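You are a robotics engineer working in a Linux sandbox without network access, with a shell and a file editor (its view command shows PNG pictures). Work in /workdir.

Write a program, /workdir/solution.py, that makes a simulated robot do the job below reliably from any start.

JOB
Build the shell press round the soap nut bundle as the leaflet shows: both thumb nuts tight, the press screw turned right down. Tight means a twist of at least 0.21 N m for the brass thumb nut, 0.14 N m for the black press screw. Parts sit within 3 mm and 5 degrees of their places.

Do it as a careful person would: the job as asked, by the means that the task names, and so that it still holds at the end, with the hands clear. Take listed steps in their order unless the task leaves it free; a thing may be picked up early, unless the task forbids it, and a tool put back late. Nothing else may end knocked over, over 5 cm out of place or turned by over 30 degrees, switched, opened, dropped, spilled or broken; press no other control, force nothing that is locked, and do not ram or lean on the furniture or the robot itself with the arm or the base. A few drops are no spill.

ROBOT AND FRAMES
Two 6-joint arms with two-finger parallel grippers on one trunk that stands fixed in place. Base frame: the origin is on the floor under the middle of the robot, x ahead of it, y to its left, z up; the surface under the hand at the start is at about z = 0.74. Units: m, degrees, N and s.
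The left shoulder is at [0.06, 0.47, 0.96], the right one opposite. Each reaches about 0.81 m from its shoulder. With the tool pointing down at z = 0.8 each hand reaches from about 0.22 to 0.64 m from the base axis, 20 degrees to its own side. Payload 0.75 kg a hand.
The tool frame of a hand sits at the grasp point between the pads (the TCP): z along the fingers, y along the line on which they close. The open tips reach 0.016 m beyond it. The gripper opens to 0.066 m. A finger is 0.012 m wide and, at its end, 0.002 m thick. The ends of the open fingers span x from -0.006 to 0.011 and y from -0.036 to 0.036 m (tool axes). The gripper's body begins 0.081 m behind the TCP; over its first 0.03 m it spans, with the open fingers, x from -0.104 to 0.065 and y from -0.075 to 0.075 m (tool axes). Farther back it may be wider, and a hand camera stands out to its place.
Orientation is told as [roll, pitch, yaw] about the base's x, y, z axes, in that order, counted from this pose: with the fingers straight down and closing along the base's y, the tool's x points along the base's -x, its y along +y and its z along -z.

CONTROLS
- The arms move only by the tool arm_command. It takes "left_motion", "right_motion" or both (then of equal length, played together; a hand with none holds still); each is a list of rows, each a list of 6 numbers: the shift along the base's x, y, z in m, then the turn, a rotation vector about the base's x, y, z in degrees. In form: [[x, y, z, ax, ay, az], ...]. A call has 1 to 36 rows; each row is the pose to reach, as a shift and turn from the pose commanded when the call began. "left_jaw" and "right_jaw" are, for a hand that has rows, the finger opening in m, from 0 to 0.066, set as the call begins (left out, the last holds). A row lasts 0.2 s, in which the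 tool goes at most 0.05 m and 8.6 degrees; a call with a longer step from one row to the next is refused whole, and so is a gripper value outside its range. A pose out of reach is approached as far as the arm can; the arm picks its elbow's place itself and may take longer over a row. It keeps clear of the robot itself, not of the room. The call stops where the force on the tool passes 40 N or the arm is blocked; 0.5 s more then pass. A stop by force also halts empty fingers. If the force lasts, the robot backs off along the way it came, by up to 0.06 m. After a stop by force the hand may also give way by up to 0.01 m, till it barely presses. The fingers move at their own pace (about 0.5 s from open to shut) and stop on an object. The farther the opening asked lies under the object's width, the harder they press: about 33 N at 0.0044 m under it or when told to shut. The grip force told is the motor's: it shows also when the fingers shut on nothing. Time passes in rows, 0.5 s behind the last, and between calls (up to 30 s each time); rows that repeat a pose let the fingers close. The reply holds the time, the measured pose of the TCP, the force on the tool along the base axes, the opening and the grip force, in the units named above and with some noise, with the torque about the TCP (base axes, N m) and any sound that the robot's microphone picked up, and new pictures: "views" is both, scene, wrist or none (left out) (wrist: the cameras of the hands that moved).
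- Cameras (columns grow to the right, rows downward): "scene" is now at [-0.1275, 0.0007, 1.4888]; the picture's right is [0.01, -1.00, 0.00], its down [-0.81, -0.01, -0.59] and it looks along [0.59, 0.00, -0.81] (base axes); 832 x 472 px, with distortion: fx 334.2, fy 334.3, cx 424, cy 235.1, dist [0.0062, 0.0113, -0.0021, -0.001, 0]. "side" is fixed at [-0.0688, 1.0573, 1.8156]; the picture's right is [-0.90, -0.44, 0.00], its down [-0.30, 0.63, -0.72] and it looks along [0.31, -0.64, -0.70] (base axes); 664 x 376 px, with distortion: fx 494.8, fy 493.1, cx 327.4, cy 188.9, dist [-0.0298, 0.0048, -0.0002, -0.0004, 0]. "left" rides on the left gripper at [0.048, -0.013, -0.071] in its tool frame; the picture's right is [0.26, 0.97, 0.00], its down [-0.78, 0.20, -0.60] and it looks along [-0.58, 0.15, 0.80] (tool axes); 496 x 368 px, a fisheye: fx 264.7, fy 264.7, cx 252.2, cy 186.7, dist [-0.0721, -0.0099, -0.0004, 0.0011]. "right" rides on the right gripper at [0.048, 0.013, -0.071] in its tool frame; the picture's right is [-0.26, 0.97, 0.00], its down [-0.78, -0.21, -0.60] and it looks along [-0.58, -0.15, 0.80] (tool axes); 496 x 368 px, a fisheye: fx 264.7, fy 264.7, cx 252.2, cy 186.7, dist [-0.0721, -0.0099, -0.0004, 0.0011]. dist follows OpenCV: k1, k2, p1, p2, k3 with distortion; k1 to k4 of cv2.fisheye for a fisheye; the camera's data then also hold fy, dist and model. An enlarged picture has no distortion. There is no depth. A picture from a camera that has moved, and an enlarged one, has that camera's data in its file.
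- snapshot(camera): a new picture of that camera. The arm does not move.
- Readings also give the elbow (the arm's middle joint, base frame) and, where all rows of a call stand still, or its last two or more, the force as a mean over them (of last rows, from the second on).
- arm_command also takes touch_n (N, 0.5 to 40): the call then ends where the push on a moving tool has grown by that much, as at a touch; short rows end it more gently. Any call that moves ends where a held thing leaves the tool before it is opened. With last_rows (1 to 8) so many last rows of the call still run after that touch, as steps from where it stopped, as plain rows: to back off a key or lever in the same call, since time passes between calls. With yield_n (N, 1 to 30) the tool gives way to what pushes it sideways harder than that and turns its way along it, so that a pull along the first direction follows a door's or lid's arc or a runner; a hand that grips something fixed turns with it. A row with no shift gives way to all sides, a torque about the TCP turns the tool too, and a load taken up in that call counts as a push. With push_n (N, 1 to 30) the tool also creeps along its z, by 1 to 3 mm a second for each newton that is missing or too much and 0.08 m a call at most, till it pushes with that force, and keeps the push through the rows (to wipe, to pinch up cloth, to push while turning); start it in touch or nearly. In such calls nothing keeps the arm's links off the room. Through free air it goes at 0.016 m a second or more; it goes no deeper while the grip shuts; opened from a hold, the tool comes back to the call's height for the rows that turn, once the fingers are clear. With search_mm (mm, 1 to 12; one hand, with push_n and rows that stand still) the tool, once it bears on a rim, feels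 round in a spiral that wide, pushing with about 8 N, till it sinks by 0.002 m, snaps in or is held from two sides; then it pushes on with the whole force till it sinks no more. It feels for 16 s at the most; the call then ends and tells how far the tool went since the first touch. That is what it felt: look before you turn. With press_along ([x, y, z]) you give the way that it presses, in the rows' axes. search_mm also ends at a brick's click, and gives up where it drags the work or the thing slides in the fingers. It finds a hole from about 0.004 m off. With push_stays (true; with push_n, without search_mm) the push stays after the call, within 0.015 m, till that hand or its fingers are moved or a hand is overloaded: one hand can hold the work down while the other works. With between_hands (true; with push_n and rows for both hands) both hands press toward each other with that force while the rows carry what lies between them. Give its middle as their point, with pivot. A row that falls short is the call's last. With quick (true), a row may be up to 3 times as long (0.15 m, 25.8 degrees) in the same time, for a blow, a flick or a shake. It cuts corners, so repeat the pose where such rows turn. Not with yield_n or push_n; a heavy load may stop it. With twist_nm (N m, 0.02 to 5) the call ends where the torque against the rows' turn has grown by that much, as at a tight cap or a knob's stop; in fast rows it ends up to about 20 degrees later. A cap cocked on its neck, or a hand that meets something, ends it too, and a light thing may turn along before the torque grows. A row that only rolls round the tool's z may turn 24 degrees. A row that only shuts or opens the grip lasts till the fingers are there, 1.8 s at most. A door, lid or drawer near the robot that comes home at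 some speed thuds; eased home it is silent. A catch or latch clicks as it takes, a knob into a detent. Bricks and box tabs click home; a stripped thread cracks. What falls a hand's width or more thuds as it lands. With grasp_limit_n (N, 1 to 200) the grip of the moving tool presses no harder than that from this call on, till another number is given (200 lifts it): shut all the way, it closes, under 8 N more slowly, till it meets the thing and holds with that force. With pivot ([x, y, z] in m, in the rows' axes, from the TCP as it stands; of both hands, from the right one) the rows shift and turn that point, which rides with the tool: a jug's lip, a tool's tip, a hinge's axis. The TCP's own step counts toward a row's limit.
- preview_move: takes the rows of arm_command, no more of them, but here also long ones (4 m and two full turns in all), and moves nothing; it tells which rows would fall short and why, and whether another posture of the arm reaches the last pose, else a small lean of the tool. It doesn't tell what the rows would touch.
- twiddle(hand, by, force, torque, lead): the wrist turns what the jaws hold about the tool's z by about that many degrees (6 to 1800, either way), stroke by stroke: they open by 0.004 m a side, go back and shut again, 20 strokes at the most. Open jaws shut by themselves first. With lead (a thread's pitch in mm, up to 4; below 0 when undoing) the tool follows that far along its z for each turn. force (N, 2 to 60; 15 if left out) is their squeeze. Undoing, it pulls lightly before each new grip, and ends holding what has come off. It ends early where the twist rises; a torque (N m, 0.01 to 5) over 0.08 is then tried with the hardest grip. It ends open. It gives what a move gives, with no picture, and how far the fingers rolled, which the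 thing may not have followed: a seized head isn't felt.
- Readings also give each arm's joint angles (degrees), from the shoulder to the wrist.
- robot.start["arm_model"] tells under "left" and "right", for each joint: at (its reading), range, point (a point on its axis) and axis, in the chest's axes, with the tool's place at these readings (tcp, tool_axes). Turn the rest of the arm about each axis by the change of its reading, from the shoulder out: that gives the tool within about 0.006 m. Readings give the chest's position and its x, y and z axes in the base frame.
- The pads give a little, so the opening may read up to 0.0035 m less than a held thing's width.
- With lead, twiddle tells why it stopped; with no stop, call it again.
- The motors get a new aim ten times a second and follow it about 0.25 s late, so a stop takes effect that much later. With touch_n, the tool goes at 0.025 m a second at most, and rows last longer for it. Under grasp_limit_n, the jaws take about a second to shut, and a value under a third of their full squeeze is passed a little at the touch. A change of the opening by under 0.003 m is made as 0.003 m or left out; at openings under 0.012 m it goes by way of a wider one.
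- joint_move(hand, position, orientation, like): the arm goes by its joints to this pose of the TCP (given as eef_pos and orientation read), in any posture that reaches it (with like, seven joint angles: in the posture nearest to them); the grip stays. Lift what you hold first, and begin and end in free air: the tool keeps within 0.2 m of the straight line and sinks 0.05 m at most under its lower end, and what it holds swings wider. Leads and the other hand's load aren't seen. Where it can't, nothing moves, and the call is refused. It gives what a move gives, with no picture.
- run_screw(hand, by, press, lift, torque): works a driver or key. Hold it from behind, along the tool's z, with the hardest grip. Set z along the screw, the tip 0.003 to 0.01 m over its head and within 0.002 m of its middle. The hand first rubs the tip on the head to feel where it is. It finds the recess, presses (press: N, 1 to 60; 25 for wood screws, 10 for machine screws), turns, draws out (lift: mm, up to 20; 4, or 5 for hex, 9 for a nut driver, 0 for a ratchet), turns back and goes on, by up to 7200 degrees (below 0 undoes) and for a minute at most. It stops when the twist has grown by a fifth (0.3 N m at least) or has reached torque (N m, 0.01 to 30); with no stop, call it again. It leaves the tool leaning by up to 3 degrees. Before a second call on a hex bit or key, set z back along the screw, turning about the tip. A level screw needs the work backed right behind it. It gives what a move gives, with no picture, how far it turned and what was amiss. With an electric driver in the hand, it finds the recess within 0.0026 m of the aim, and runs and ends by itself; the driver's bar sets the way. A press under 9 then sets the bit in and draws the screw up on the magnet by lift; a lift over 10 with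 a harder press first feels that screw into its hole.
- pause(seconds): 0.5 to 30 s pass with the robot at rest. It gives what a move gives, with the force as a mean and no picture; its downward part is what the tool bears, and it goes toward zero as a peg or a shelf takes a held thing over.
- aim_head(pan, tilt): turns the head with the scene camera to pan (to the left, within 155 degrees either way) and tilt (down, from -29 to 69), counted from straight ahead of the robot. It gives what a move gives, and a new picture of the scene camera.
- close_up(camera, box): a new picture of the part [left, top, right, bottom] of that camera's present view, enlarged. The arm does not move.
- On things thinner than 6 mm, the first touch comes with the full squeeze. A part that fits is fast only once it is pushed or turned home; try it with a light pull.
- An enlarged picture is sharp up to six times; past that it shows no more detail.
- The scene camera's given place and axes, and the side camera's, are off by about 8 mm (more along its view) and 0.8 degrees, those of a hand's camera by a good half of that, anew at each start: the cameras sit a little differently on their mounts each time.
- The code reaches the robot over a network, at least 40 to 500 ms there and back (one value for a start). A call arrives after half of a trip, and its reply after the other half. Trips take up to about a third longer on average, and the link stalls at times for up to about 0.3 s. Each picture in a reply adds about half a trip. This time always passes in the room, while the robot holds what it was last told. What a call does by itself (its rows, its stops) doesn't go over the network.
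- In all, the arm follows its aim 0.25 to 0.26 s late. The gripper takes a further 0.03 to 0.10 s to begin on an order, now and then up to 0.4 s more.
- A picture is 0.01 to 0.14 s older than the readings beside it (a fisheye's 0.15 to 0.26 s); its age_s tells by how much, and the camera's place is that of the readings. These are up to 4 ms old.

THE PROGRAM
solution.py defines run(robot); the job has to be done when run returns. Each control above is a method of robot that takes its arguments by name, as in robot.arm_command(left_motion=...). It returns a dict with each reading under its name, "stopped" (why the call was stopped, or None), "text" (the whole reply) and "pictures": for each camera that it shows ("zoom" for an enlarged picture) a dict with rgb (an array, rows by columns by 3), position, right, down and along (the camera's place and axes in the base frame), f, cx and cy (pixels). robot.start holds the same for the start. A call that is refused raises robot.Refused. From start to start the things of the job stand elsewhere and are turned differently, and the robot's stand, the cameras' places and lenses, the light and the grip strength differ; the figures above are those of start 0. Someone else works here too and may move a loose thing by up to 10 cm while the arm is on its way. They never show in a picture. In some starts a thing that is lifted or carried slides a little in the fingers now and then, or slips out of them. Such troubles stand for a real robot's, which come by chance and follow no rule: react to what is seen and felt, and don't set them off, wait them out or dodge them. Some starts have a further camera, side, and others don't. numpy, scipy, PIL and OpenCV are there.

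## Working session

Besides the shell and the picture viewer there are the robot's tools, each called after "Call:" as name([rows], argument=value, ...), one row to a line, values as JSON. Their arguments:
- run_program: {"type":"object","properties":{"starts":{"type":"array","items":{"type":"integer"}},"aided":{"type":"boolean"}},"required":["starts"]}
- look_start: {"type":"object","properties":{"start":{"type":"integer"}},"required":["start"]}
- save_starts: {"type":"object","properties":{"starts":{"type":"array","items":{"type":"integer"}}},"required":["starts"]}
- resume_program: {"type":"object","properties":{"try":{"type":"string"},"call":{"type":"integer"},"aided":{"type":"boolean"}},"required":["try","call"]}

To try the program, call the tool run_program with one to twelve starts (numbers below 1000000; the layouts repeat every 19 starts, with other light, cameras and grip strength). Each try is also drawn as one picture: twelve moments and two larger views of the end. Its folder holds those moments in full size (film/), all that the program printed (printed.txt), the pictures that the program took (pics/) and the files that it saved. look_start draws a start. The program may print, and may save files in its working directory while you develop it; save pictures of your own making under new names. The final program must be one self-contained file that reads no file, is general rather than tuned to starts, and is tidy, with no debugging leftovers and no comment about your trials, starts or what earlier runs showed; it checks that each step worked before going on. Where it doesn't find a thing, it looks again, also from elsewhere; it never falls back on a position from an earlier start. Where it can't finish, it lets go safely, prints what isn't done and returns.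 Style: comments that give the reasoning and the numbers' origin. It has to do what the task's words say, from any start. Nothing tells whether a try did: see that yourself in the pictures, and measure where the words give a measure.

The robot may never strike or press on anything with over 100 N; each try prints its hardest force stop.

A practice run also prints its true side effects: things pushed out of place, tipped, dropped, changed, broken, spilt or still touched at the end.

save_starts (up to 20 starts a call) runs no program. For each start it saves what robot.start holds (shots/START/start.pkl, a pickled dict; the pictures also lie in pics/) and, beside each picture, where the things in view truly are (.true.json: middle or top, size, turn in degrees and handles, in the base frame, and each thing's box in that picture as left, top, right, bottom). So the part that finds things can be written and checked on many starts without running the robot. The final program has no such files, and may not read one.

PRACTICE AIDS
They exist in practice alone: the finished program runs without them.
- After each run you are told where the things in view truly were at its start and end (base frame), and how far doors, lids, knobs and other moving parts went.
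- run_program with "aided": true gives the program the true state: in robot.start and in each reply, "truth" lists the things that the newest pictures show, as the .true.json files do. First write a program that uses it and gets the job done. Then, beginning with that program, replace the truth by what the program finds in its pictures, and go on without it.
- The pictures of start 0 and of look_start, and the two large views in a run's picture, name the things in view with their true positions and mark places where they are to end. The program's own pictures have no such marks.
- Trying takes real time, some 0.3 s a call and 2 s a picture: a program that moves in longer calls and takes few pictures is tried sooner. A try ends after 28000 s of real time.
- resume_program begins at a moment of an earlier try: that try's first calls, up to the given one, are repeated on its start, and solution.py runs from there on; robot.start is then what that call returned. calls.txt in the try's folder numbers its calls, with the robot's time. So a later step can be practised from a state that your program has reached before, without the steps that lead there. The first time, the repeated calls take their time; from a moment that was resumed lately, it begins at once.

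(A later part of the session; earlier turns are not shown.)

```bash
cd /workdir && cat src/job.py
```

```text
# ----------------------------------------------------------------------------
# The job
# ----------------------------------------------------------------------------

SPIN = 160 * DEG  # a stroke on a thread runs from -SPIN to SPIN; the last joint ends at 180 degrees


class Job:
    """The steps of the leaflet."""

    def __init__(self, robot):
        self.motion = Motion(robot)
        self.arms = self.motion.arms
        self.cell = Cell(self.arms)
        self.eyes = Eyes(self.motion, self.cell)

    # Moving about

    @staticmethod
    def rest_pose(arm):
        """In front of the shoulder, out of the head camera's view of the table."""
        return pose((0.25, -0.5 * arm.side, 1.05), DOWN)

    def at_rest(self, arm):
        return np.linalg.norm(arm.hand.position - self.rest_pose(arm)[:3, 3]) < 0.05

    def park(self, arms):
        for arm in arms:
            if not self.at_rest(arm):
                self.travel(arm, self.rest_pose(arm))

    def make_way_for(self, arm):
        self.park([other for other in self.arms if other is not arm])

    def travel(self, arm, T, opening=None):
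        path = self.cell.route(arm, T, max(arm.opening, opening or 0))
        self.motion.follow({arm: path}, speed=0.7 if arm.held else 1.0, jaws=opening, hold=2)
        self.check_hold(arm)

    def shift(self, arm, way):
        """A short straight move that gives way towards the shoulder where the arm's reach ends."""
        self.motion.move(arm, arm.linkage.drawn_in(shifted(arm.hand.pose, way), 0.985), speed=0.3, hold=2)

    def settle(self, arm, T, within, point=PAD, tries=5):
        """Brings a point of the hand to its place at T; within is the miss allowed along each tool axis in mm."""
        self.motion.move(arm, T, speed=0.3, hold=1)
        for number in range(tries):
            if arm.miss(T, within, point) < 1 + 0.15 * number:
                break
            self.motion.peck(arm, T, -T[:3, 2] * 5 * MM)

    @staticmethod
    def check_hold(arm):
        if arm.held and not arm.grips(arm.held):
            part = arm.let_go()
            part.found = False
            raise Setback('the %s is not in the %s hand' % (part.name, arm.name))

    def prepare(self):
        for arm in self.arms:
            self.motion.anchor(arm)
        self.motion.follow({arm: [arm.joints_for(self.rest_pose(arm))] for arm in self.arms}, jaws=45 * MM, hold=3)
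        for arm in self.arms:
            self.eyes.calibrate(arm)
        self.eyes.survey()

    # Step 1: the frame

    def frame_in_place(self):
        frame = self.cell.frame
        miss = difference(self.cell.station(math.copysign(1, frame.pose[1, 0])), frame.pose)
        on_board = inside_board(self.cell.board, apply(frame.pose, frame.shape.skin)).max() > -2 * MM
        return np.linalg.norm(miss[:2]) < 18 * MM and abs(miss[5]) < 15 * DEG and not on_board

    def bring_frame(self):
        for _ in range(5):
            if self.frame_in_place():
                return
            ways, goal = self.cell.plan_drag()
            self.take_posts(ways)
            self.drag(ways, goal)
            self.park(self.arms)
            self.eyes.survey()
        raise Setback('the frame does not come to where the arms can work on it')

    def take_posts(self, ways):
        frame = self.cell.frame
        for arm, way in ways.items():
            self.travel(arm, post_grip(frame.pose, arm, *way) @ pose((0, 0, -90 * MM)), 40 * MM)
            self.eyes.look(arm, frame)
            self.motion.move(arm, post_grip(frame.pose, arm, *way) @ pose((0, 0, -40 * MM)), speed=0.5, hold=2)
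            self.eyes.look(arm, frame)
            self.settle(arm, post_grip(frame.pose, arm, *way), (3, 2, 3))
        self.motion.jaws(ways, 0.0)
        if not self.on_posts(ways):
            raise Setback('a hand missed its post')

    @staticmethod
    def on_posts(arms):
        return all(11 * MM < arm.opening < 17 * MM for arm in arms)

    def drag(self, ways, goal):
        """Slides the frame towards the goal. The soft arms trail their command, so they are led by an imagined
        frame that is moved on by what the real one still lacks."""
        frame, arms = self.cell.frame, list(ways)
        start = frame.pose
        led = start.copy()
        offsets = {arm: arm.hand.position - post_grip(start, arm, *way)[:3, 3] for arm, way in ways.items()}

        def twists():
            return np.array([heading(frame.pose[:3, :3].T @ arm.hand.axis) for arm in arms])

        first = twists()
        for _ in range(20 if len(arms) == 2 else 3):
            lack = difference(goal, frame.pose) * (1, 1, 0, 0, 0, len(arms) == 2)
            lead, far = difference(led, frame.pose), np.linalg.norm(lack[:2])
            if far < 5 * MM and abs(lack[5]) < 5 * DEG or np.linalg.norm(lead[:2]) > 35 * MM:
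                break
            share = min(0.8, 30 * MM / far)
            turn = np.clip(lack[5] * min(0.8, 1.5 * share), *(np.array([-18, 18]) * DEG - lead[5]))
            led = nudged(led, np.r_[lack[:2] * share, -lead[2], 0, 0, turn])
            if not self.cell.can_drag(led, ways):
                break
            self.motion.follow({arm: arm.straight(shifted(post_grip(led, arm, *way), offsets[arm]))
                                for arm, way in ways.items()}, speed=0.3, touching=True)
            posts = {way[0]: arm.hand.position - 3 * MM * arm.hand.axis - offsets[arm] for arm, way in ways.items()}
            axes = about_z(heading(posts[1] - posts[-1])) if len(arms) == 2 else start[:3, :3]
            middle = np.mean([at - post * POST * axes[:, 0] for post, at in posts.items()], axis=0)
            frame.pose = pose((*middle[:2], surface(self.cell.board, middle)), axes)
            # A post that turns between the pads rolls towards the tips, by 5 mm in 40 degrees.
            if not self.on_posts(arms) or np.abs(wrap(twists() - first)).max() > 40 * DEG:
                break
        self.motion.relax(arms)
        self.motion.jaws(arms, 40 * MM)
        self.motion.follow({arm: arm.straight(arm.hand.pose @ pose((0, 0, -70 * MM))) for arm in arms}, speed=0.5)

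    # Steps 2 to 9: taking the parts and putting them in

    def seek(self, part):
        """Looks for a missing part from each side of the table, with the hands' cameras."""
        for arm, y, turn in ((arm, *view) for view in ((-0.15, 0), (-0.15, 50), (-0.35, 0), (-0.4, 70)) for arm in self.arms):
            if part.found:
                return
            self.make_way_for(arm)
            self.travel(arm, pose((0.26, arm.side * y, 1.02), tool_axes(arm.side * turn * DEG)), Arm.OPEN)
            with contextlib.suppress(Setback):
                self.eyes.survey_from(arm)
        if not part.found:
            raise Setback('the %s is nowhere in sight' % part.name)

    def pick(self, arm, part, lean, T):
        grasp = part.grasp(lean)
        planned = T @ inv(grasp)

        def grip(back=0.0):
            return part.like(part.pose, planned) @ grasp @ pose((0, 0, -back))

        # How far back the fingertips are level with the nearest point of the part, but for the bridge's far ends.
        clear = TIP - apply(inv(grasp), part.shape.skin[np.abs(part.shape.skin[:, 0]) < 35 * MM])[:, 2].min()
        self.make_way_for(arm)
        self.travel(arm, grip(clear + 36 * MM), part.opening)
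        self.eyes.look(arm, part)
        self.motion.move(arm, grip(clear + 3 * MM), speed=0.4, hold=2)
        self.eyes.look(arm, part)
        spare = (part.opening - part.width) / 2 / MM
        if arm.miss(grip(clear), (5, spare / 3, 10)) > 1:
            self.settle(arm, grip(clear), (3, spare / 3, 4))
        self.settle(arm, grip(), (1.6, 2, 1.5))
        self.motion.jaws([arm], 0.0)
        arm.take(part)
        self.check_hold(arm)
        self.shift(arm, UP * 35 * MM)
        self.check_hold(arm)

    @staticmethod
    def hand_for(arm, place, planned):
        """The hand's pose, turned as planned, that brings the held part to the place."""
        part = arm.held
        return part.like(place, planned @ part.local) @ inv(part.local)

    def set_down(self, arm, place, planned):
        self.travel(arm, shifted(self.hand_for(arm, place, planned), UP * 25 * MM))
        with contextlib.suppress(Setback):  # the soft arm also finds the table unseen
            self.eyes.look(arm)
        self.settle(arm, shifted(self.hand_for(arm, place, planned), UP * 6 * MM), (3, 3, 3))
        self.motion.move(arm, shifted(self.hand_for(arm, place, planned), -UP * 3 * MM), speed=0.1, touching=True, hold=1)
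        self.eyes.look(arm, self.release(arm))

    def release(self, arm):
        self.check_hold(arm)
        self.motion.relax([arm])
        part = arm.let_go()
        self.open_and_leave(arm, part)
        return part

    def open_and_leave(self, arm, part):
        self.motion.jaws([arm], part.width + 14 * MM)
        self.shift(arm, -arm.hand.axis * (part.top - part.grip + 25 * MM))

    def off_seat(self, part):
        """The part's offset from its seat: sideways, upwards, and the tilt."""
        off = inv(self.cell.seat(part)) @ part.pose
        return np.linalg.norm(off[:2, 3]), off[2, 3], angle_between(off[:3, 2], UP)

    def insert(self, arm, planned):
        """Brings the held part over its seat and into its mate, trying again where it lands on the rim."""
        cell, part = self.cell, arm.held

        def at(height, aside=(0, 0)):
            return self.hand_for(arm, shifted(cell.seat(part), np.r_[aside, height]), planned)

        self.travel(arm, at(part.entry + 14 * MM))
        self.eyes.look(arm)
        if angle_between(at(0)[:3, 2], planned[:3, 2]) > 5 * DEG:  # it has swung in the fingers
            cost, planned = cell.fitting_grip(arm, part, inv(part.local))
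            if cost == math.inf:
                raise Setback('the %s sits too crooked in the hand' % part.name)
            self.travel(arm, at(part.entry + 14 * MM))
            self.eyes.look(arm)
        for number in range(10):
            # From the fourth try on, the aim goes round by the golden angle.
            aside = np.zeros(2) if number < 3 else 1.1 * MM * np.array([math.cos(2.4 * number), math.sin(2.4 * number)])
            self.settle(arm, at(part.entry + 4 * MM, aside), (0.9, 0.9, 2.5), part.local[:3, 3], tries=3)
            if number % 3 == 0:
                self.eyes.look(arm)
                if arm.miss(at(part.entry + 3 * MM, aside), (0.9, 0.9, 4), part.local[:3, 3]) > 1:
                    self.settle(arm, at(part.entry + 3 * MM, aside), (0.9, 0.9, 2.5), part.local[:3, 3], tries=3)
            self.motion.move(arm, at(max(part.entry - 8 * MM, part.let_go - 5 * MM), aside), speed=0.1, touching=True, hold=1)
            self.check_hold(arm)
            sideways, height, _ = self.off_seat(part)
            if part.name == 'nut':  # it sinks only 1.5 mm onto its stud, but cannot stay on top if this well centred
                if height < part.entry - 1.2 * MM or height < part.entry + 0.5 * MM and sideways < 1.1 * MM:
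                    return
            elif height < part.entry - 3 * MM:
                if part.entry - part.let_go > 7 * MM:
                    push = 0 if part.name == 'bundle' else 4 * MM
                    self.motion.move(arm, at(part.let_go - push), speed=0.15, touching=True, hold=1)
                if self.off_seat(part)[1] < part.let_go + 3 * MM:
                    return
        raise Setback('the %s does not go into its place' % part.name)

    def check_seated(self, arm, part, above=0.0):
        part.hang_on(self.cell.frame)
        if part.name == 'bundle':  # it has fallen the last of the way
            part.local = part.seat
        self.eyes.look(arm, part)
        sideways, height, tilt = self.off_seat(part)
        part.started = math.hypot(sideways, height - above) < 2.8 * MM and tilt < 4 * DEG
        if not part.started:
            raise Setback('the %s does not sit right' % part.name)

    def bring(self, part):
        if not part.found:
            self.seek(part)
        for _ in range(4):
            arm, lean, T, place, planned = self.cell.plan(part)
            self.pick(arm, part, lean, T)
            if place is None:
                self.insert(arm, planned)
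                return self.check_seated(arm, self.release(arm), part.let_go if part.twist else 0)
            self.set_down(arm, place, planned)
        raise Setback('the %s does not come to hand' % part.name)

    # Steps 8 and 9: the threads

    def take_hold(self, arm, part, spin, force):
        """Opens, turns the hand to spin, and takes the part where it has got to on its thread."""
        self.motion.roll(arm, spin, 23 * DEG, wait=3, jaws=part.width + 16 * MM)
        self.eyes.look(arm, part)
        grasp = part.grasp(0)
        T = part.like(pose(part.position), arm.hand.pose @ inv(grasp)) @ grasp
        if arm.miss(T, (1.5, 2.5, 2.5)) > 1:
            self.settle(arm, T, (1.5, 2.5, 2.5))
        self.motion.jaws([arm], 0.0, force)
        if not arm.grips(part):
            raise Setback('the hand has missed the %s' % part.name)

    def run_down(self, arm, part):
        """Turns the part, stroke by stroke, till it bears. The grip is light, so that the pads slip first there."""
        heights = []
        for _ in range(20):
            self.take_hold(arm, part, -SPIN, 15)
            heights.append(self.off_seat(part)[1])
            near = heights[-1] < 3 * MM
            # Three strokes make 3.3 mm on the nuts' thread and 4.7 mm on the screw's.
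            if len(heights) > 3 and heights[-4] - heights[-1] < 1.2 * MM and not near:
                part.started = False
                raise Setback('the %s does not take its thread' % part.name)
            # A stop comes 0.25 s late, so the strokes are slower where the seat may come.
            stopped = self.motion.roll(arm, SPIN, (9 if near else 16) * DEG, twist_nm=0.1)
            self.motion.relax([arm])
            if stopped and near:
                return
        raise Setback('the %s does not come to bear' % part.name)

    def tighten(self, arm, part):
        """Twists with 45 % more than is asked. It takes some 20 degrees; in a longer turn that slips,
        the hand would roll off the part."""
        for _ in range(3):
            self.take_hold(arm, part, min(arm.expected[5], 100 * DEG), 200)
            stopped = self.motion.roll(arm, arm.expected[5] + 32 * DEG, 1.5 * DEG, twist_nm=1.45 * part.twist)
            self.motion.relax([arm])
            if stopped:
                return
        raise Setback('the %s does not get tight' % part.name)

    def screw_on(self, part):
        arm, T = self.cell.plan_screwing(part)
        self.make_way_for(arm)
        self.travel(arm, shifted(T, UP * 25 * MM), part.width + 16 * MM)
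        self.run_down(arm, part)
        self.tighten(arm, part)
        self.open_and_leave(arm, part)
        self.check_seated(arm, part)
        self.motion.anchor(arm)

    # The whole

    def fit(self, part):
        self.bring_frame()
        if not part.started:
            self.bring(part)
        if part.twist:
            self.screw_on(part)
        part.fitted = True

    def withdraw(self, arm):
        """Takes a hand away from whatever it was at; only a loose part that it holds comes along."""
        with contextlib.suppress(Setback):
            self.check_hold(arm)
        self.motion.relax([arm])
        if not arm.held:
            self.motion.jaws([arm], arm.opening + 16 * MM)
        self.shift(arm, (UP if arm.held else -arm.hand.axis) * 55 * MM)
        self.motion.anchor(arm)

    def recover(self):
        """Empties the hands and looks afresh at where everything is."""
        for arm in self.arms:
            if not self.at_rest(arm):
                self.withdraw(arm)
        self.park(self.arms)
        self.eyes.survey()
        for arm in self.arms:
            if arm.held:
                self.set_down(arm, *self.cell.plan_put_aside(arm))

    def persist(self, step, recover):
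        """Does a step; after a setback, recovers and tries again."""
        for attempt in range(8, -1, -1):
            try:
                if attempt < 8:
                    recover()
                return step()
            except Setback:
                if not attempt:
                    raise

    def run(self):
        try:
            self.persist(self.prepare, lambda: None)
            self.persist(self.bring_frame, self.recover)
            for part in self.cell.parts:
                self.persist(functools.partial(self.fit, part), self.recover)
        except Setback as setback:
            left = ', '.join(part.name for part in self.cell.parts if not part.fitted)
            print('The press is not finished: %s. Still to fit: %s.' % (setback, left))
            with contextlib.suppress(Setback):
                self.recover()
        with contextlib.suppress(Setback):
            self.persist(lambda: self.park(self.arms), self.recover)


def run(robot):
    Job(robot).run()
```

```bash
cd /workdir && cat src/cell.py src/eyes.py
```

```text
# ----------------------------------------------------------------------------
# What is where, and how a hand can get at it
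# ----------------------------------------------------------------------------

LEANS = (0, 8, -8, 15, -15, 22, -22, 30, -30, 38, -38, 45, -45, 52, 58)  # degrees between tool and part


class Part(Body):
    """A loose part. Given in mm: its width, the height at which it is gripped, its seat on the frame, and
    how far above the seat it first meets its mate. lean is how many degrees the tool may lean to fit it,
    and twist how tight it is to be, in N m, if it has a thread."""

    def __init__(self, name, shape, width, grip, seat, entry, lean, twist=0.0):
        super().__init__(name, shape)
        self.width, self.grip, self.entry, self.lean, self.twist = width * MM, grip * MM, entry * MM, lean, twist
        self.seat = pose(np.array(seat) * MM)
        self.top = shape.skin[:, 2].max()
        self.opening = min(self.width + 24 * MM, Arm.OPEN)
        self.any_turn = name != 'bridge'
        # How far above its seat it is let go. The fingers do not fit into the basket with the bundle, and
        # a threaded part only goes on as far as the start of its thread.
        self.let_go = {'bundle': 37, 'nut': 7.5, 'screw': 11.5}.get(name, 0) * MM
        self.found = self.started = self.fitted = False

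    def grasp(self, lean):
        """The tool's pose in the part's axes; the jaws always close square to the part's axis."""
        axes = tool_axes(0, lean * DEG)
        return pose(UP * self.grip - axes @ PAD, axes)

    def like(self, goal, near):
        """The goal, turned about its axis as close to near as the part's symmetry allows."""
        turn = heading(goal[:3, :3].T @ swing(near[:3, 2], goal[:3, 2]) @ near[:3, 0])
        return goal @ pose(axes=about_z(turn if self.any_turn else round(turn / math.pi) * math.pi))


def kit():
    """The parts in the leaflet's order. Each seat is the sum of the heights of what lies under it."""
    nut = nut_shape()
    return [Part('cup', cup_shape(), 59, 32, (0, 0, 16), 5, 22),
            Part('sieve', sieve_shape(), 59, 11.5, (0, 0, 54), 6, 15),
            Part('basket', basket_shape(), 48, 36, (0, 0, 64), 6, 22),
            Part('bundle', bundle_shape(), 39, 16, (0, 0, 64), 48, 15),
            Part('ram', ram_shape(), 18, 24.5, (0, 0, 94), 18, 15),
            Part('bridge', bridge_shape(), 30, 7, (0, 0, 129.6), 21, 15),
            Part('nut', nut, 27.6, 8, (66, 0, 141.4), 9.2, 22, twist=0.21),
            Part('nut', nut, 27.6, 8, (-66, 0, 141.4), 9.2, 22, twist=0.21),
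            Part('screw', screw_shape(), 43, 44.5, (0, 0, 125.5), 17.5, 22, twist=0.14)]


class Cell:
    """The things on the table and the arms among them."""

    def __init__(self, arms):
        self.arms = arms
        self.board, self.frame, self.parts = Body('board', board_shape()), Body('frame', frame_shape()), kit()
        self.leaflet = Body('leaflet', Shape().block((-240, 180, 0), (240, 400, 350)), parent=self.board)
        self.stands = Body('stands', Shape().block((161, -103, 8), (239, -67, 18)).tube(0, 10, 8, 30, (200, 80)), parent=self.board)
        # The table, and the box round the arms' base plate that the robot keeps its hands out of. preview_move
        # shows that box to end at x = 168 and z = 840; the rest is for the error of the arms' readings.
        self.room = Body('room', Shape().block((-500, -1000, 0), (1500, 1000, TABLE / MM))
                         .block((-500, -600, 0), (185, 600, 845)))

    def standing(self):
        """Everything whose place is known and that no hand holds."""
        held = [arm.held for arm in self.arms]
        return [self.board, self.frame] + [part for part in self.parts if part.found and part not in held]

    def scenery(self):
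        """Everything that can hide something."""
        return self.standing() + [body for arm in self.arms for body in (*arm.fingers, arm.held) if body]

    def obstacles(self, but=None):
        return [body for body in self.standing()[1:] if body is not but]

    def gaps(self, bodies, obstacles):
        """The clearance of each of the bodies from the fixtures (first) and from each of the obstacles."""
        table = []
        for body in bodies:
            fixed = min(other.shape.distance(apply(inv(other.pose) @ body.pose, body.shape.skin))
                        for other in (self.room, self.board, self.leaflet))
            table.append([fixed] + [gap(body, other) for other in obstacles])
        return np.array(table)

    def crowding(self, arm, T, way, opening, obstacles):
        """A cost for how near the hand comes to things at T and on its way there; infinite if it hits them."""
        worst = np.min([self.gaps(arm.stand_ins(shifted(T, way * share), opening), obstacles)
                        for share in (0, 0.5, 1)], axis=0) / MM
        bulk, fingers = worst[:2], worst[2:]
        if bulk.min() < 6 or fingers.min() < 0.3:
            return math.inf
        return ((np.maximum(25 - bulk, 0) / 10) ** 2).sum() + ((np.maximum(12 - fingers, 0) / 8) ** 2).sum()

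    def best_grip(self, arm, part, place, grasp, rise=0.0):
        """The cost and pose of the best way for an arm to hold the part at a place: the grasp, at any turn
        about the part's axis. With a rise the part is lowered that far; otherwise the hand comes along its fingers."""
        offers = []
        for turn in np.arange(0, 360, 10 if part.any_turn else 180) * DEG:
            T = place @ pose(axes=about_z(turn)) @ grasp
            way = UP * rise if rise else -T[:3, 2] * 50 * MM
            strain = arm.strain(T) if T[2, 2] < -0.35 else math.inf
            if strain < math.inf:
                offers.append((max(strain, arm.strain(shifted(T, way))), T, way))
        best, obstacles = (math.inf, None), self.obstacles(but=part)
        for strain, T, way in sorted(offers, key=lambda offer: offer[0]):
            if strain >= best[0]:
                break
            cost = strain + self.crowding(arm, T, way, part.opening, obstacles)
            if cost < best[0]:
                best = cost, T
        return best[0] + (angle_between(grasp[:3, 2], -UP) / (20 * DEG)) ** 2, best[1]

    def seat(self, part, above=0.0):
        return shifted(self.frame.pose @ part.seat, UP * above)

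    def fitting_grip(self, arm, part, grasp):
        return self.best_grip(arm, part, self.seat(part, part.let_go), grasp, part.entry - part.let_go + 10 * MM)

    def free_places(self, part):
        """Flat places where the part can stand clear of everything else, the roomiest and nearest first."""
        middle, others = self.board.position, self.obstacles(but=part) + [self.stands]
        offers = []
        for xy in grid((0.26, middle[1] - 0.28), (middle[0] + 0.06, middle[1] + 0.28), 35 * MM):
            for axes in [np.eye(3)] if part.any_turn else [about_z(a * DEG) for a in (0, 45, 90, 135)]:
                trial = Body('trial', part.shape, pose((*xy, surface(self.board, xy)), axes))
                inside = inside_board(self.board, apply(trial.pose, part.shape.skin))
                astride = inside.min() < 8 * MM and inside.max() > -8 * MM
                room = 0 if astride else min(gap(trial, other, 0.06) for other in others)
                if room > 25 * MM:
                    offers.append((np.linalg.norm(xy - (0.36, 0)) / 0.15 - min(room, 0.06) / 0.02, trial.pose))
        return [T for _, T in sorted(offers, key=lambda offer: offer[0])]

    def plan(self, part):
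        """How to move the part next: arm, lean, the hand's pose at the part, the part's next place (None for
        its seat) and the hand's pose there. If no one grip serves both ends, it is set down in between."""
        ways = list(itertools.product(self.arms, LEANS))
        fits = {(arm, lean): self.fitting_grip(arm, part, part.grasp(lean)) for arm, lean in ways if abs(lean) <= part.lean}
        fits = {way: grip for way, grip in fits.items() if grip[0] < math.inf}

        def grips_at(place):
            return functools.cache(lambda arm, lean: self.best_grip(arm, part, place, part.grasp(lean)))

        pick = grips_at(part.pose)
        offers = [(pick(*way)[0] + cost, *way, pick(*way)[1], None, T) for way, (cost, T) in fits.items()
                  if pick(*way)[0] < math.inf]
        if fits and not offers:
            picks = sorted((way for way in ways if pick(*way)[0] < math.inf), key=lambda way: pick(*way)[0])[:6]
            for place in self.free_places(part) if picks else []:
                at = grips_at(place)
                onward = min((at(*way)[0] + cost for way, (cost, _) in fits.items() if abs(way[1]) < 10), default=math.inf)
                if onward < math.inf:
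                    offers += [(pick(*way)[0] + at(*way)[0] + onward, *way, pick(*way)[1], place, at(*way)[1])
                               for way in picks if at(*way)[0] < math.inf]
                if len({id(offer[4]) for offer in offers}) >= 6:
                    break
        if not offers:
            raise Setback('no arm can bring the %s to its place' % part.name)
        return min(offers, key=lambda offer: offer[0])[1:]

    def plan_put_aside(self, arm):
        """A place for the held part, and the hand's pose there."""
        for place in self.free_places(arm.held):
            cost, T = self.best_grip(arm, arm.held, place, inv(arm.held.local))
            if cost < math.inf:
                return place, T
        raise Setback('there is no room to put the %s down' % arm.held.name)

    def plan_screwing(self, part):
        """The arm that stands best upright over a threaded part, and its hand's pose."""
        offers = [(*self.best_grip(arm, part, self.seat(part, part.let_go), part.grasp(0)), arm) for arm in self.arms]
        cost, T, arm = min(offers, key=lambda offer: offer[0])
        if cost == math.inf:
            raise Setback('no arm can turn the %s' % part.name)
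        return arm, T

    def route(self, arm, T, opening):
        """Joint angles that take the hand up, over everything and down to T."""
        load = arm.held and (arm.held.shape, arm.held.local)
        other = next(other for other in self.arms if other is not arm)
        obstacles, start = self.obstacles() + other.stand_ins(other.hand.pose, other.opening), arm.hand.pose

        def clearance(path):
            poses = [arm.error.true(arm.linkage.forward(q)) for q in path]
            return min(self.gaps(arm.stand_ins(at, opening, load), obstacles).min() for at in poses)

        wanted = 22 * MM
        first, last = (min(clearance([q]), wanted) - 3 * MM for q in (arm.expected, arm.joints_for(T)))
        offers = []
        for height in min(start[2, 3], T[2, 3]) + np.arange(0, 0.3, 0.03):
            up, over = (arm.linkage.drawn_in(shifted(at, UP * max(height - at[2, 3], 0)),
                                             max(arm.linkage.stretch(at), 0.95)) for at in (start, T))
            rising, falling = arm.straight(up), arm.straight(T, over)
            steps = np.linalg.norm(difference(over, up) * np.repeat([1, 0.1], 3)) / 0.02
            across = list(np.linspace(rising[-1], arm.joints_for(over), 3 + int(steps))[1:])
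            spare = clearance(across) - wanted
            if spare > -15 * MM:
                spare = min(spare, clearance(rising) - first, clearance(falling) - last)
            offers.append((spare, rising + across + falling))
            if spare > 0:
                break
        spare, path = max(offers, key=lambda offer: offer[0])
        if spare < -12 * MM:
            raise Setback('the %s hand has no clear way' % arm.name)
        return path

    def post_grips(self, arm, post):
        """The ways for an arm to hold a post of the frame, low down so that dragging does not tip it."""
        grips = []
        for height, lean, aside in itertools.product((70, 82), (24, 30, 37, 45, 55), (0, 12, -12)):
            way = (post, height * MM, lean * DEG, aside * DEG)
            T = post_grip(self.frame.pose, arm, *way)
            if arm.strain(T) < math.inf:
                cost = arm.strain(T) + self.crowding(arm, T, -T[:3, 2] * 50 * MM, 40 * MM, self.obstacles())
                grips.append((cost + (height - 70) / 10, way))
        return sorted(grip for grip in grips if grip[0] < math.inf)

    def can_drag(self, frame, ways):
        """Whether, with the frame at that pose, the hands on its posts are in reach and clear of things."""
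        trial, hands = Body('frame', self.frame.shape, frame), []
        for arm, way in ways.items():
            T = post_grip(frame, arm, *way)
            hands.append(arm.stand_ins(T, 40 * MM))
            gaps = self.gaps(hands[-1], [trial] + self.standing()[2:])
            if arm.strain(T) == math.inf or gaps[:2].min() < 4 * MM or gaps[2:].min() < 0:
                return False
        return len(hands) == 1 or min(gap(a, b) for a, b in itertools.product(*hands)) > 12 * MM

    def station(self, post):
        """Where the frame is to stand, with this post to the left and clear of parts that jut over the board.

        Where it is delivered, an upright hand does not reach it. Between the robot and the board both arms
        reach over it, and the right one over both posts.
        """
        offers = []
        for y in (-0.04, -0.025, -0.055, -0.01):
            trial = Body('trial', self.frame.shape, pose((0.26, y, TABLE), about_z(post * math.pi / 2)))
            offers.append((min([gap(trial, part) for part in self.standing()[2:]] + [15 * MM]), trial.pose))
        return max(offers, key=lambda offer: offer[0])[1]

    def plan_drag(self):
        """The hands' grips on the posts and the frame's goal. Best are two hands that can go all the way."""
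        left, right = self.arms
        grips = {(arm, post): self.post_grips(arm, post) for arm in self.arms for post in (1, -1)}
        offers = []
        for post in (1, -1):
            goal = self.station(post)
            change = difference(goal, self.frame.pose)
            turning, stages = 8 * abs(change[5]), [nudged(self.frame.pose, change * k / 8) for k in range(1, 9)]

            def stages_lost(arm, way):
                return len(list(itertools.dropwhile(lambda stage: self.can_drag(stage, {arm: way}), stages)))

            def costs(arm, held):
                return sorted((cost + 2.5 * stages_lost(arm, way), way) for cost, way in grips[arm, held])[:12]

            lefts, rights = costs(left, post), costs(right, -post)
            offers += [(turning + a + b, {left: one, right: other}, goal) for a, one in lefts for b, other in rights]
            offers += [(turning + cost + 100, {arm: way}, goal) for arm, ways in ((left, lefts), (right, rights))
                       for cost, way in ways]
        for _, ways, goal in sorted(offers, key=lambda offer: offer[0]):
            if self.can_drag(self.frame.pose, ways):
                return ways, goal
        raise Setback('no hand reaches a post of the frame')


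def post_grip(frame, arm, post, height, lean, aside):
    """The hand on a post, leaning away from its shoulder; the post lies well inside the fingertips."""
    at = apply(frame, (post * POST, 0, height))
    return pose(at, tool_axes(heading(at - arm.linkage.shoulder) + aside, lean)) @ pose((0, 0, 3 * MM))


# ----------------------------------------------------------------------------
# Seeing
# ----------------------------------------------------------------------------

class Eyes:
    """Keeps the cell's picture of the world true, with the head camera and the hands' cameras."""

    def __init__(self, motion, cell):
        self.motion, self.cell = motion, cell
        self.head = self.head_pose = None

    def close_up(self, camera, box):
        return self.motion.call('close_up', camera=camera, box=[int(v) for v in box])['pictures']['zoom']

    def calibrate(self, arm):
        """Finds where the camera sits on the hand, from the outline of the fingers."""
        views = [(Picture(self.close_up(arm.name, (120, 70, 390, 290))), arm.camera)]
        fit = Fit(views, arm.fingers, {arm.camera: freedom(5, 0.45)}, []).search().refine(4)
        if fit.support()[0] < 0.5:
            fit.undo()
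            raise Setback('the %s camera does not show its fingers' % arm.name)

    def survey(self):
        """Looks over the table with the head camera; both hands must be out of its way."""
        cell, first = self.cell, self.head_pose is None
        if first:
            self.head = self.motion.call('aim_head', pan=0, tilt=54)['pictures']['scene']
            self.motion.call('pause', seconds=0.5)
        # Four overlapping close-ups cover the work area at 2.7 times the camera's own resolution.
        middles = [np.array([self.head['cx'], self.head['cy']]) + self.head['f'] * np.array(at)
                   for at in itertools.product((-0.3, 0.3), (-0.14, 0.19))]
        half = self.head['f'] * np.array([0.31, 0.176])
        survey = Survey(mosaic([self.close_up('scene', (*(m - half), *(m + half))) for m in middles]))
        if first:
            if not survey.find_board(cell.board):
                raise Setback('the parts board is not in sight')
        else:
            survey.camera.pose = self.head_pose
            survey.find_board_again(cell.board)
        self.head_pose = survey.camera.pose
        scenery = cell.standing()
        if not first and fit_part(survey.view_of(cell.frame), cell.frame, scenery, cell.board, 6, 2, 4) > 0.6:
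            survey.strike_out(cell.frame)
        elif survey.find([cell.frame], cell.board, [cell.board]):
            raise Setback('the frame is not in sight')
        for part in scenery[2:]:
            if not part.fitted:
                part.found = fit_part(survey.view_of(part), part, scenery, cell.board, 3, 6, 10) > (0.55 if part.started else 0.75)
                part.started &= part.found
                part.hang_on(cell.frame if part.started else None)
        self.find_the_rest(survey)

    def survey_from(self, arm):
        """Looks for the missing parts with a hand's camera, in the part of its picture above the fingers."""
        self.look(arm)
        survey = Survey(Picture(self.close_up(arm.name, (50, 20, 450, 250))), arm.camera)
        survey.strike_out_edges(self.cell.board)
        survey.strike_out(self.cell.frame)
        self.find_the_rest(survey)

    def find_the_rest(self, survey):
        known = self.cell.standing()
        for part in known[2:]:
            survey.strike_out(part)
        wanted = [part for part in self.cell.parts if not part.found]
        missing = survey.find(wanted, self.cell.board, known)
        for part in wanted:
            part.found = part not in missing

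    def look(self, arm, focus=None):
        """Finds where the hand truly is among the things in view, and what it holds or is about to take."""
        cell = self.cell
        picture = Picture(self.motion.call('snapshot', camera=arm.name)['pictures'][arm.name])
        views = [(picture, arm.camera)]
        landmarks, doubt = cell.standing(), arm.error.doubt(arm.read)
        Fit(views, landmarks, {arm.hand: doubt}, cell.scenery()).search().refine()
        subject = focus or arm.held
        if subject:
            middle = apply(inv(arm.camera.pose), subject.middle)
            half = np.clip(1.2 * subject.shape.radius / np.linalg.norm(middle) * picture.focal[0], 60, 130)
            centre = np.clip(picture.project(middle), half, picture.size - half)
            views.append((Picture(self.close_up(arm.name, (*(centre - half), *(centre + half)))), arm.camera))
        if arm.held:
            self.find_in_hand(arm, views)
        if focus:
            self.find_focus(focus, views)
        # At last everything at once, as the head camera left each thing a millimetre or so off.
        free = {arm.hand: doubt}
        for body in landmarks[1:]:
            if body.parent is None:
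                free[body] = freedom((1, 1, 0.3), (0, 0, 0 if body.shape.round else 0.7))
            elif body.shape.round:
                free[body] = freedom((0.4, 0.4, 0.3))
        fit = Fit(views, landmarks, free, cell.scenery())
        fit.covariance *= 0.3 ** 2
        if fit.refine().support()[0] < 0.45:
            fit.undo()
            raise Setback('the %s camera does not show what it should' % arm.name)
        arm.error.learn(arm.read, arm.hand.pose, doubt @ np.linalg.inv(fit.information[:6, :6]) @ doubt.T)
        return views

    def find_focus(self, body, views):
        before, scenery = body.local, self.cell.scenery()
        if body.parent is None:
            support = fit_part(views[-1:], body, scenery, self.cell.board, 4, 2 if body is self.cell.frame else 8, 6)
        else:
            spin = {'bridge': 1, 'screw': 20}.get(body.name, 0)
            free = freedom((1.5, 1.5, 2), (3, 3, spin), body.pose[:3, :3], body.middle - body.position)
            support = Fit(views[-1:], [body], {body: free}, scenery).search().refine().support()[0]
        if support < 0.6:
            body.local = before
            raise Setback('the %s is not where it was' % body.name)

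    def find_in_hand(self, arm, views):
        """A part mostly sits as it was taken, but it may have slid along the pads or swung between them."""
        part, pad = arm.held, apply(arm.hand.pose, PAD)
        offers, before = [(0.45, None)], part.local
        for loose in (1, 3, 6):
            part.local = before
            free = freedom((1.2 * loose, 0.7, 1.2 * loose), (1.5, 2.5 * loose, 1.5), arm.hand.pose[:3, :3], pad - part.position)
            fit = Fit(views[-1:], [part], {part: free}, self.cell.scenery()).search().refine()
            offers.append((fit.support()[0] - 0.015 * loose, part.local))
            if offers[-1][0] > 0.8:
                break
        best = max(offers, key=lambda offer: offer[0])[1]
        part.local = before if best is None else best
        if best is None:
            raise Setback('the %s does not show in the hand' % part.name)
```

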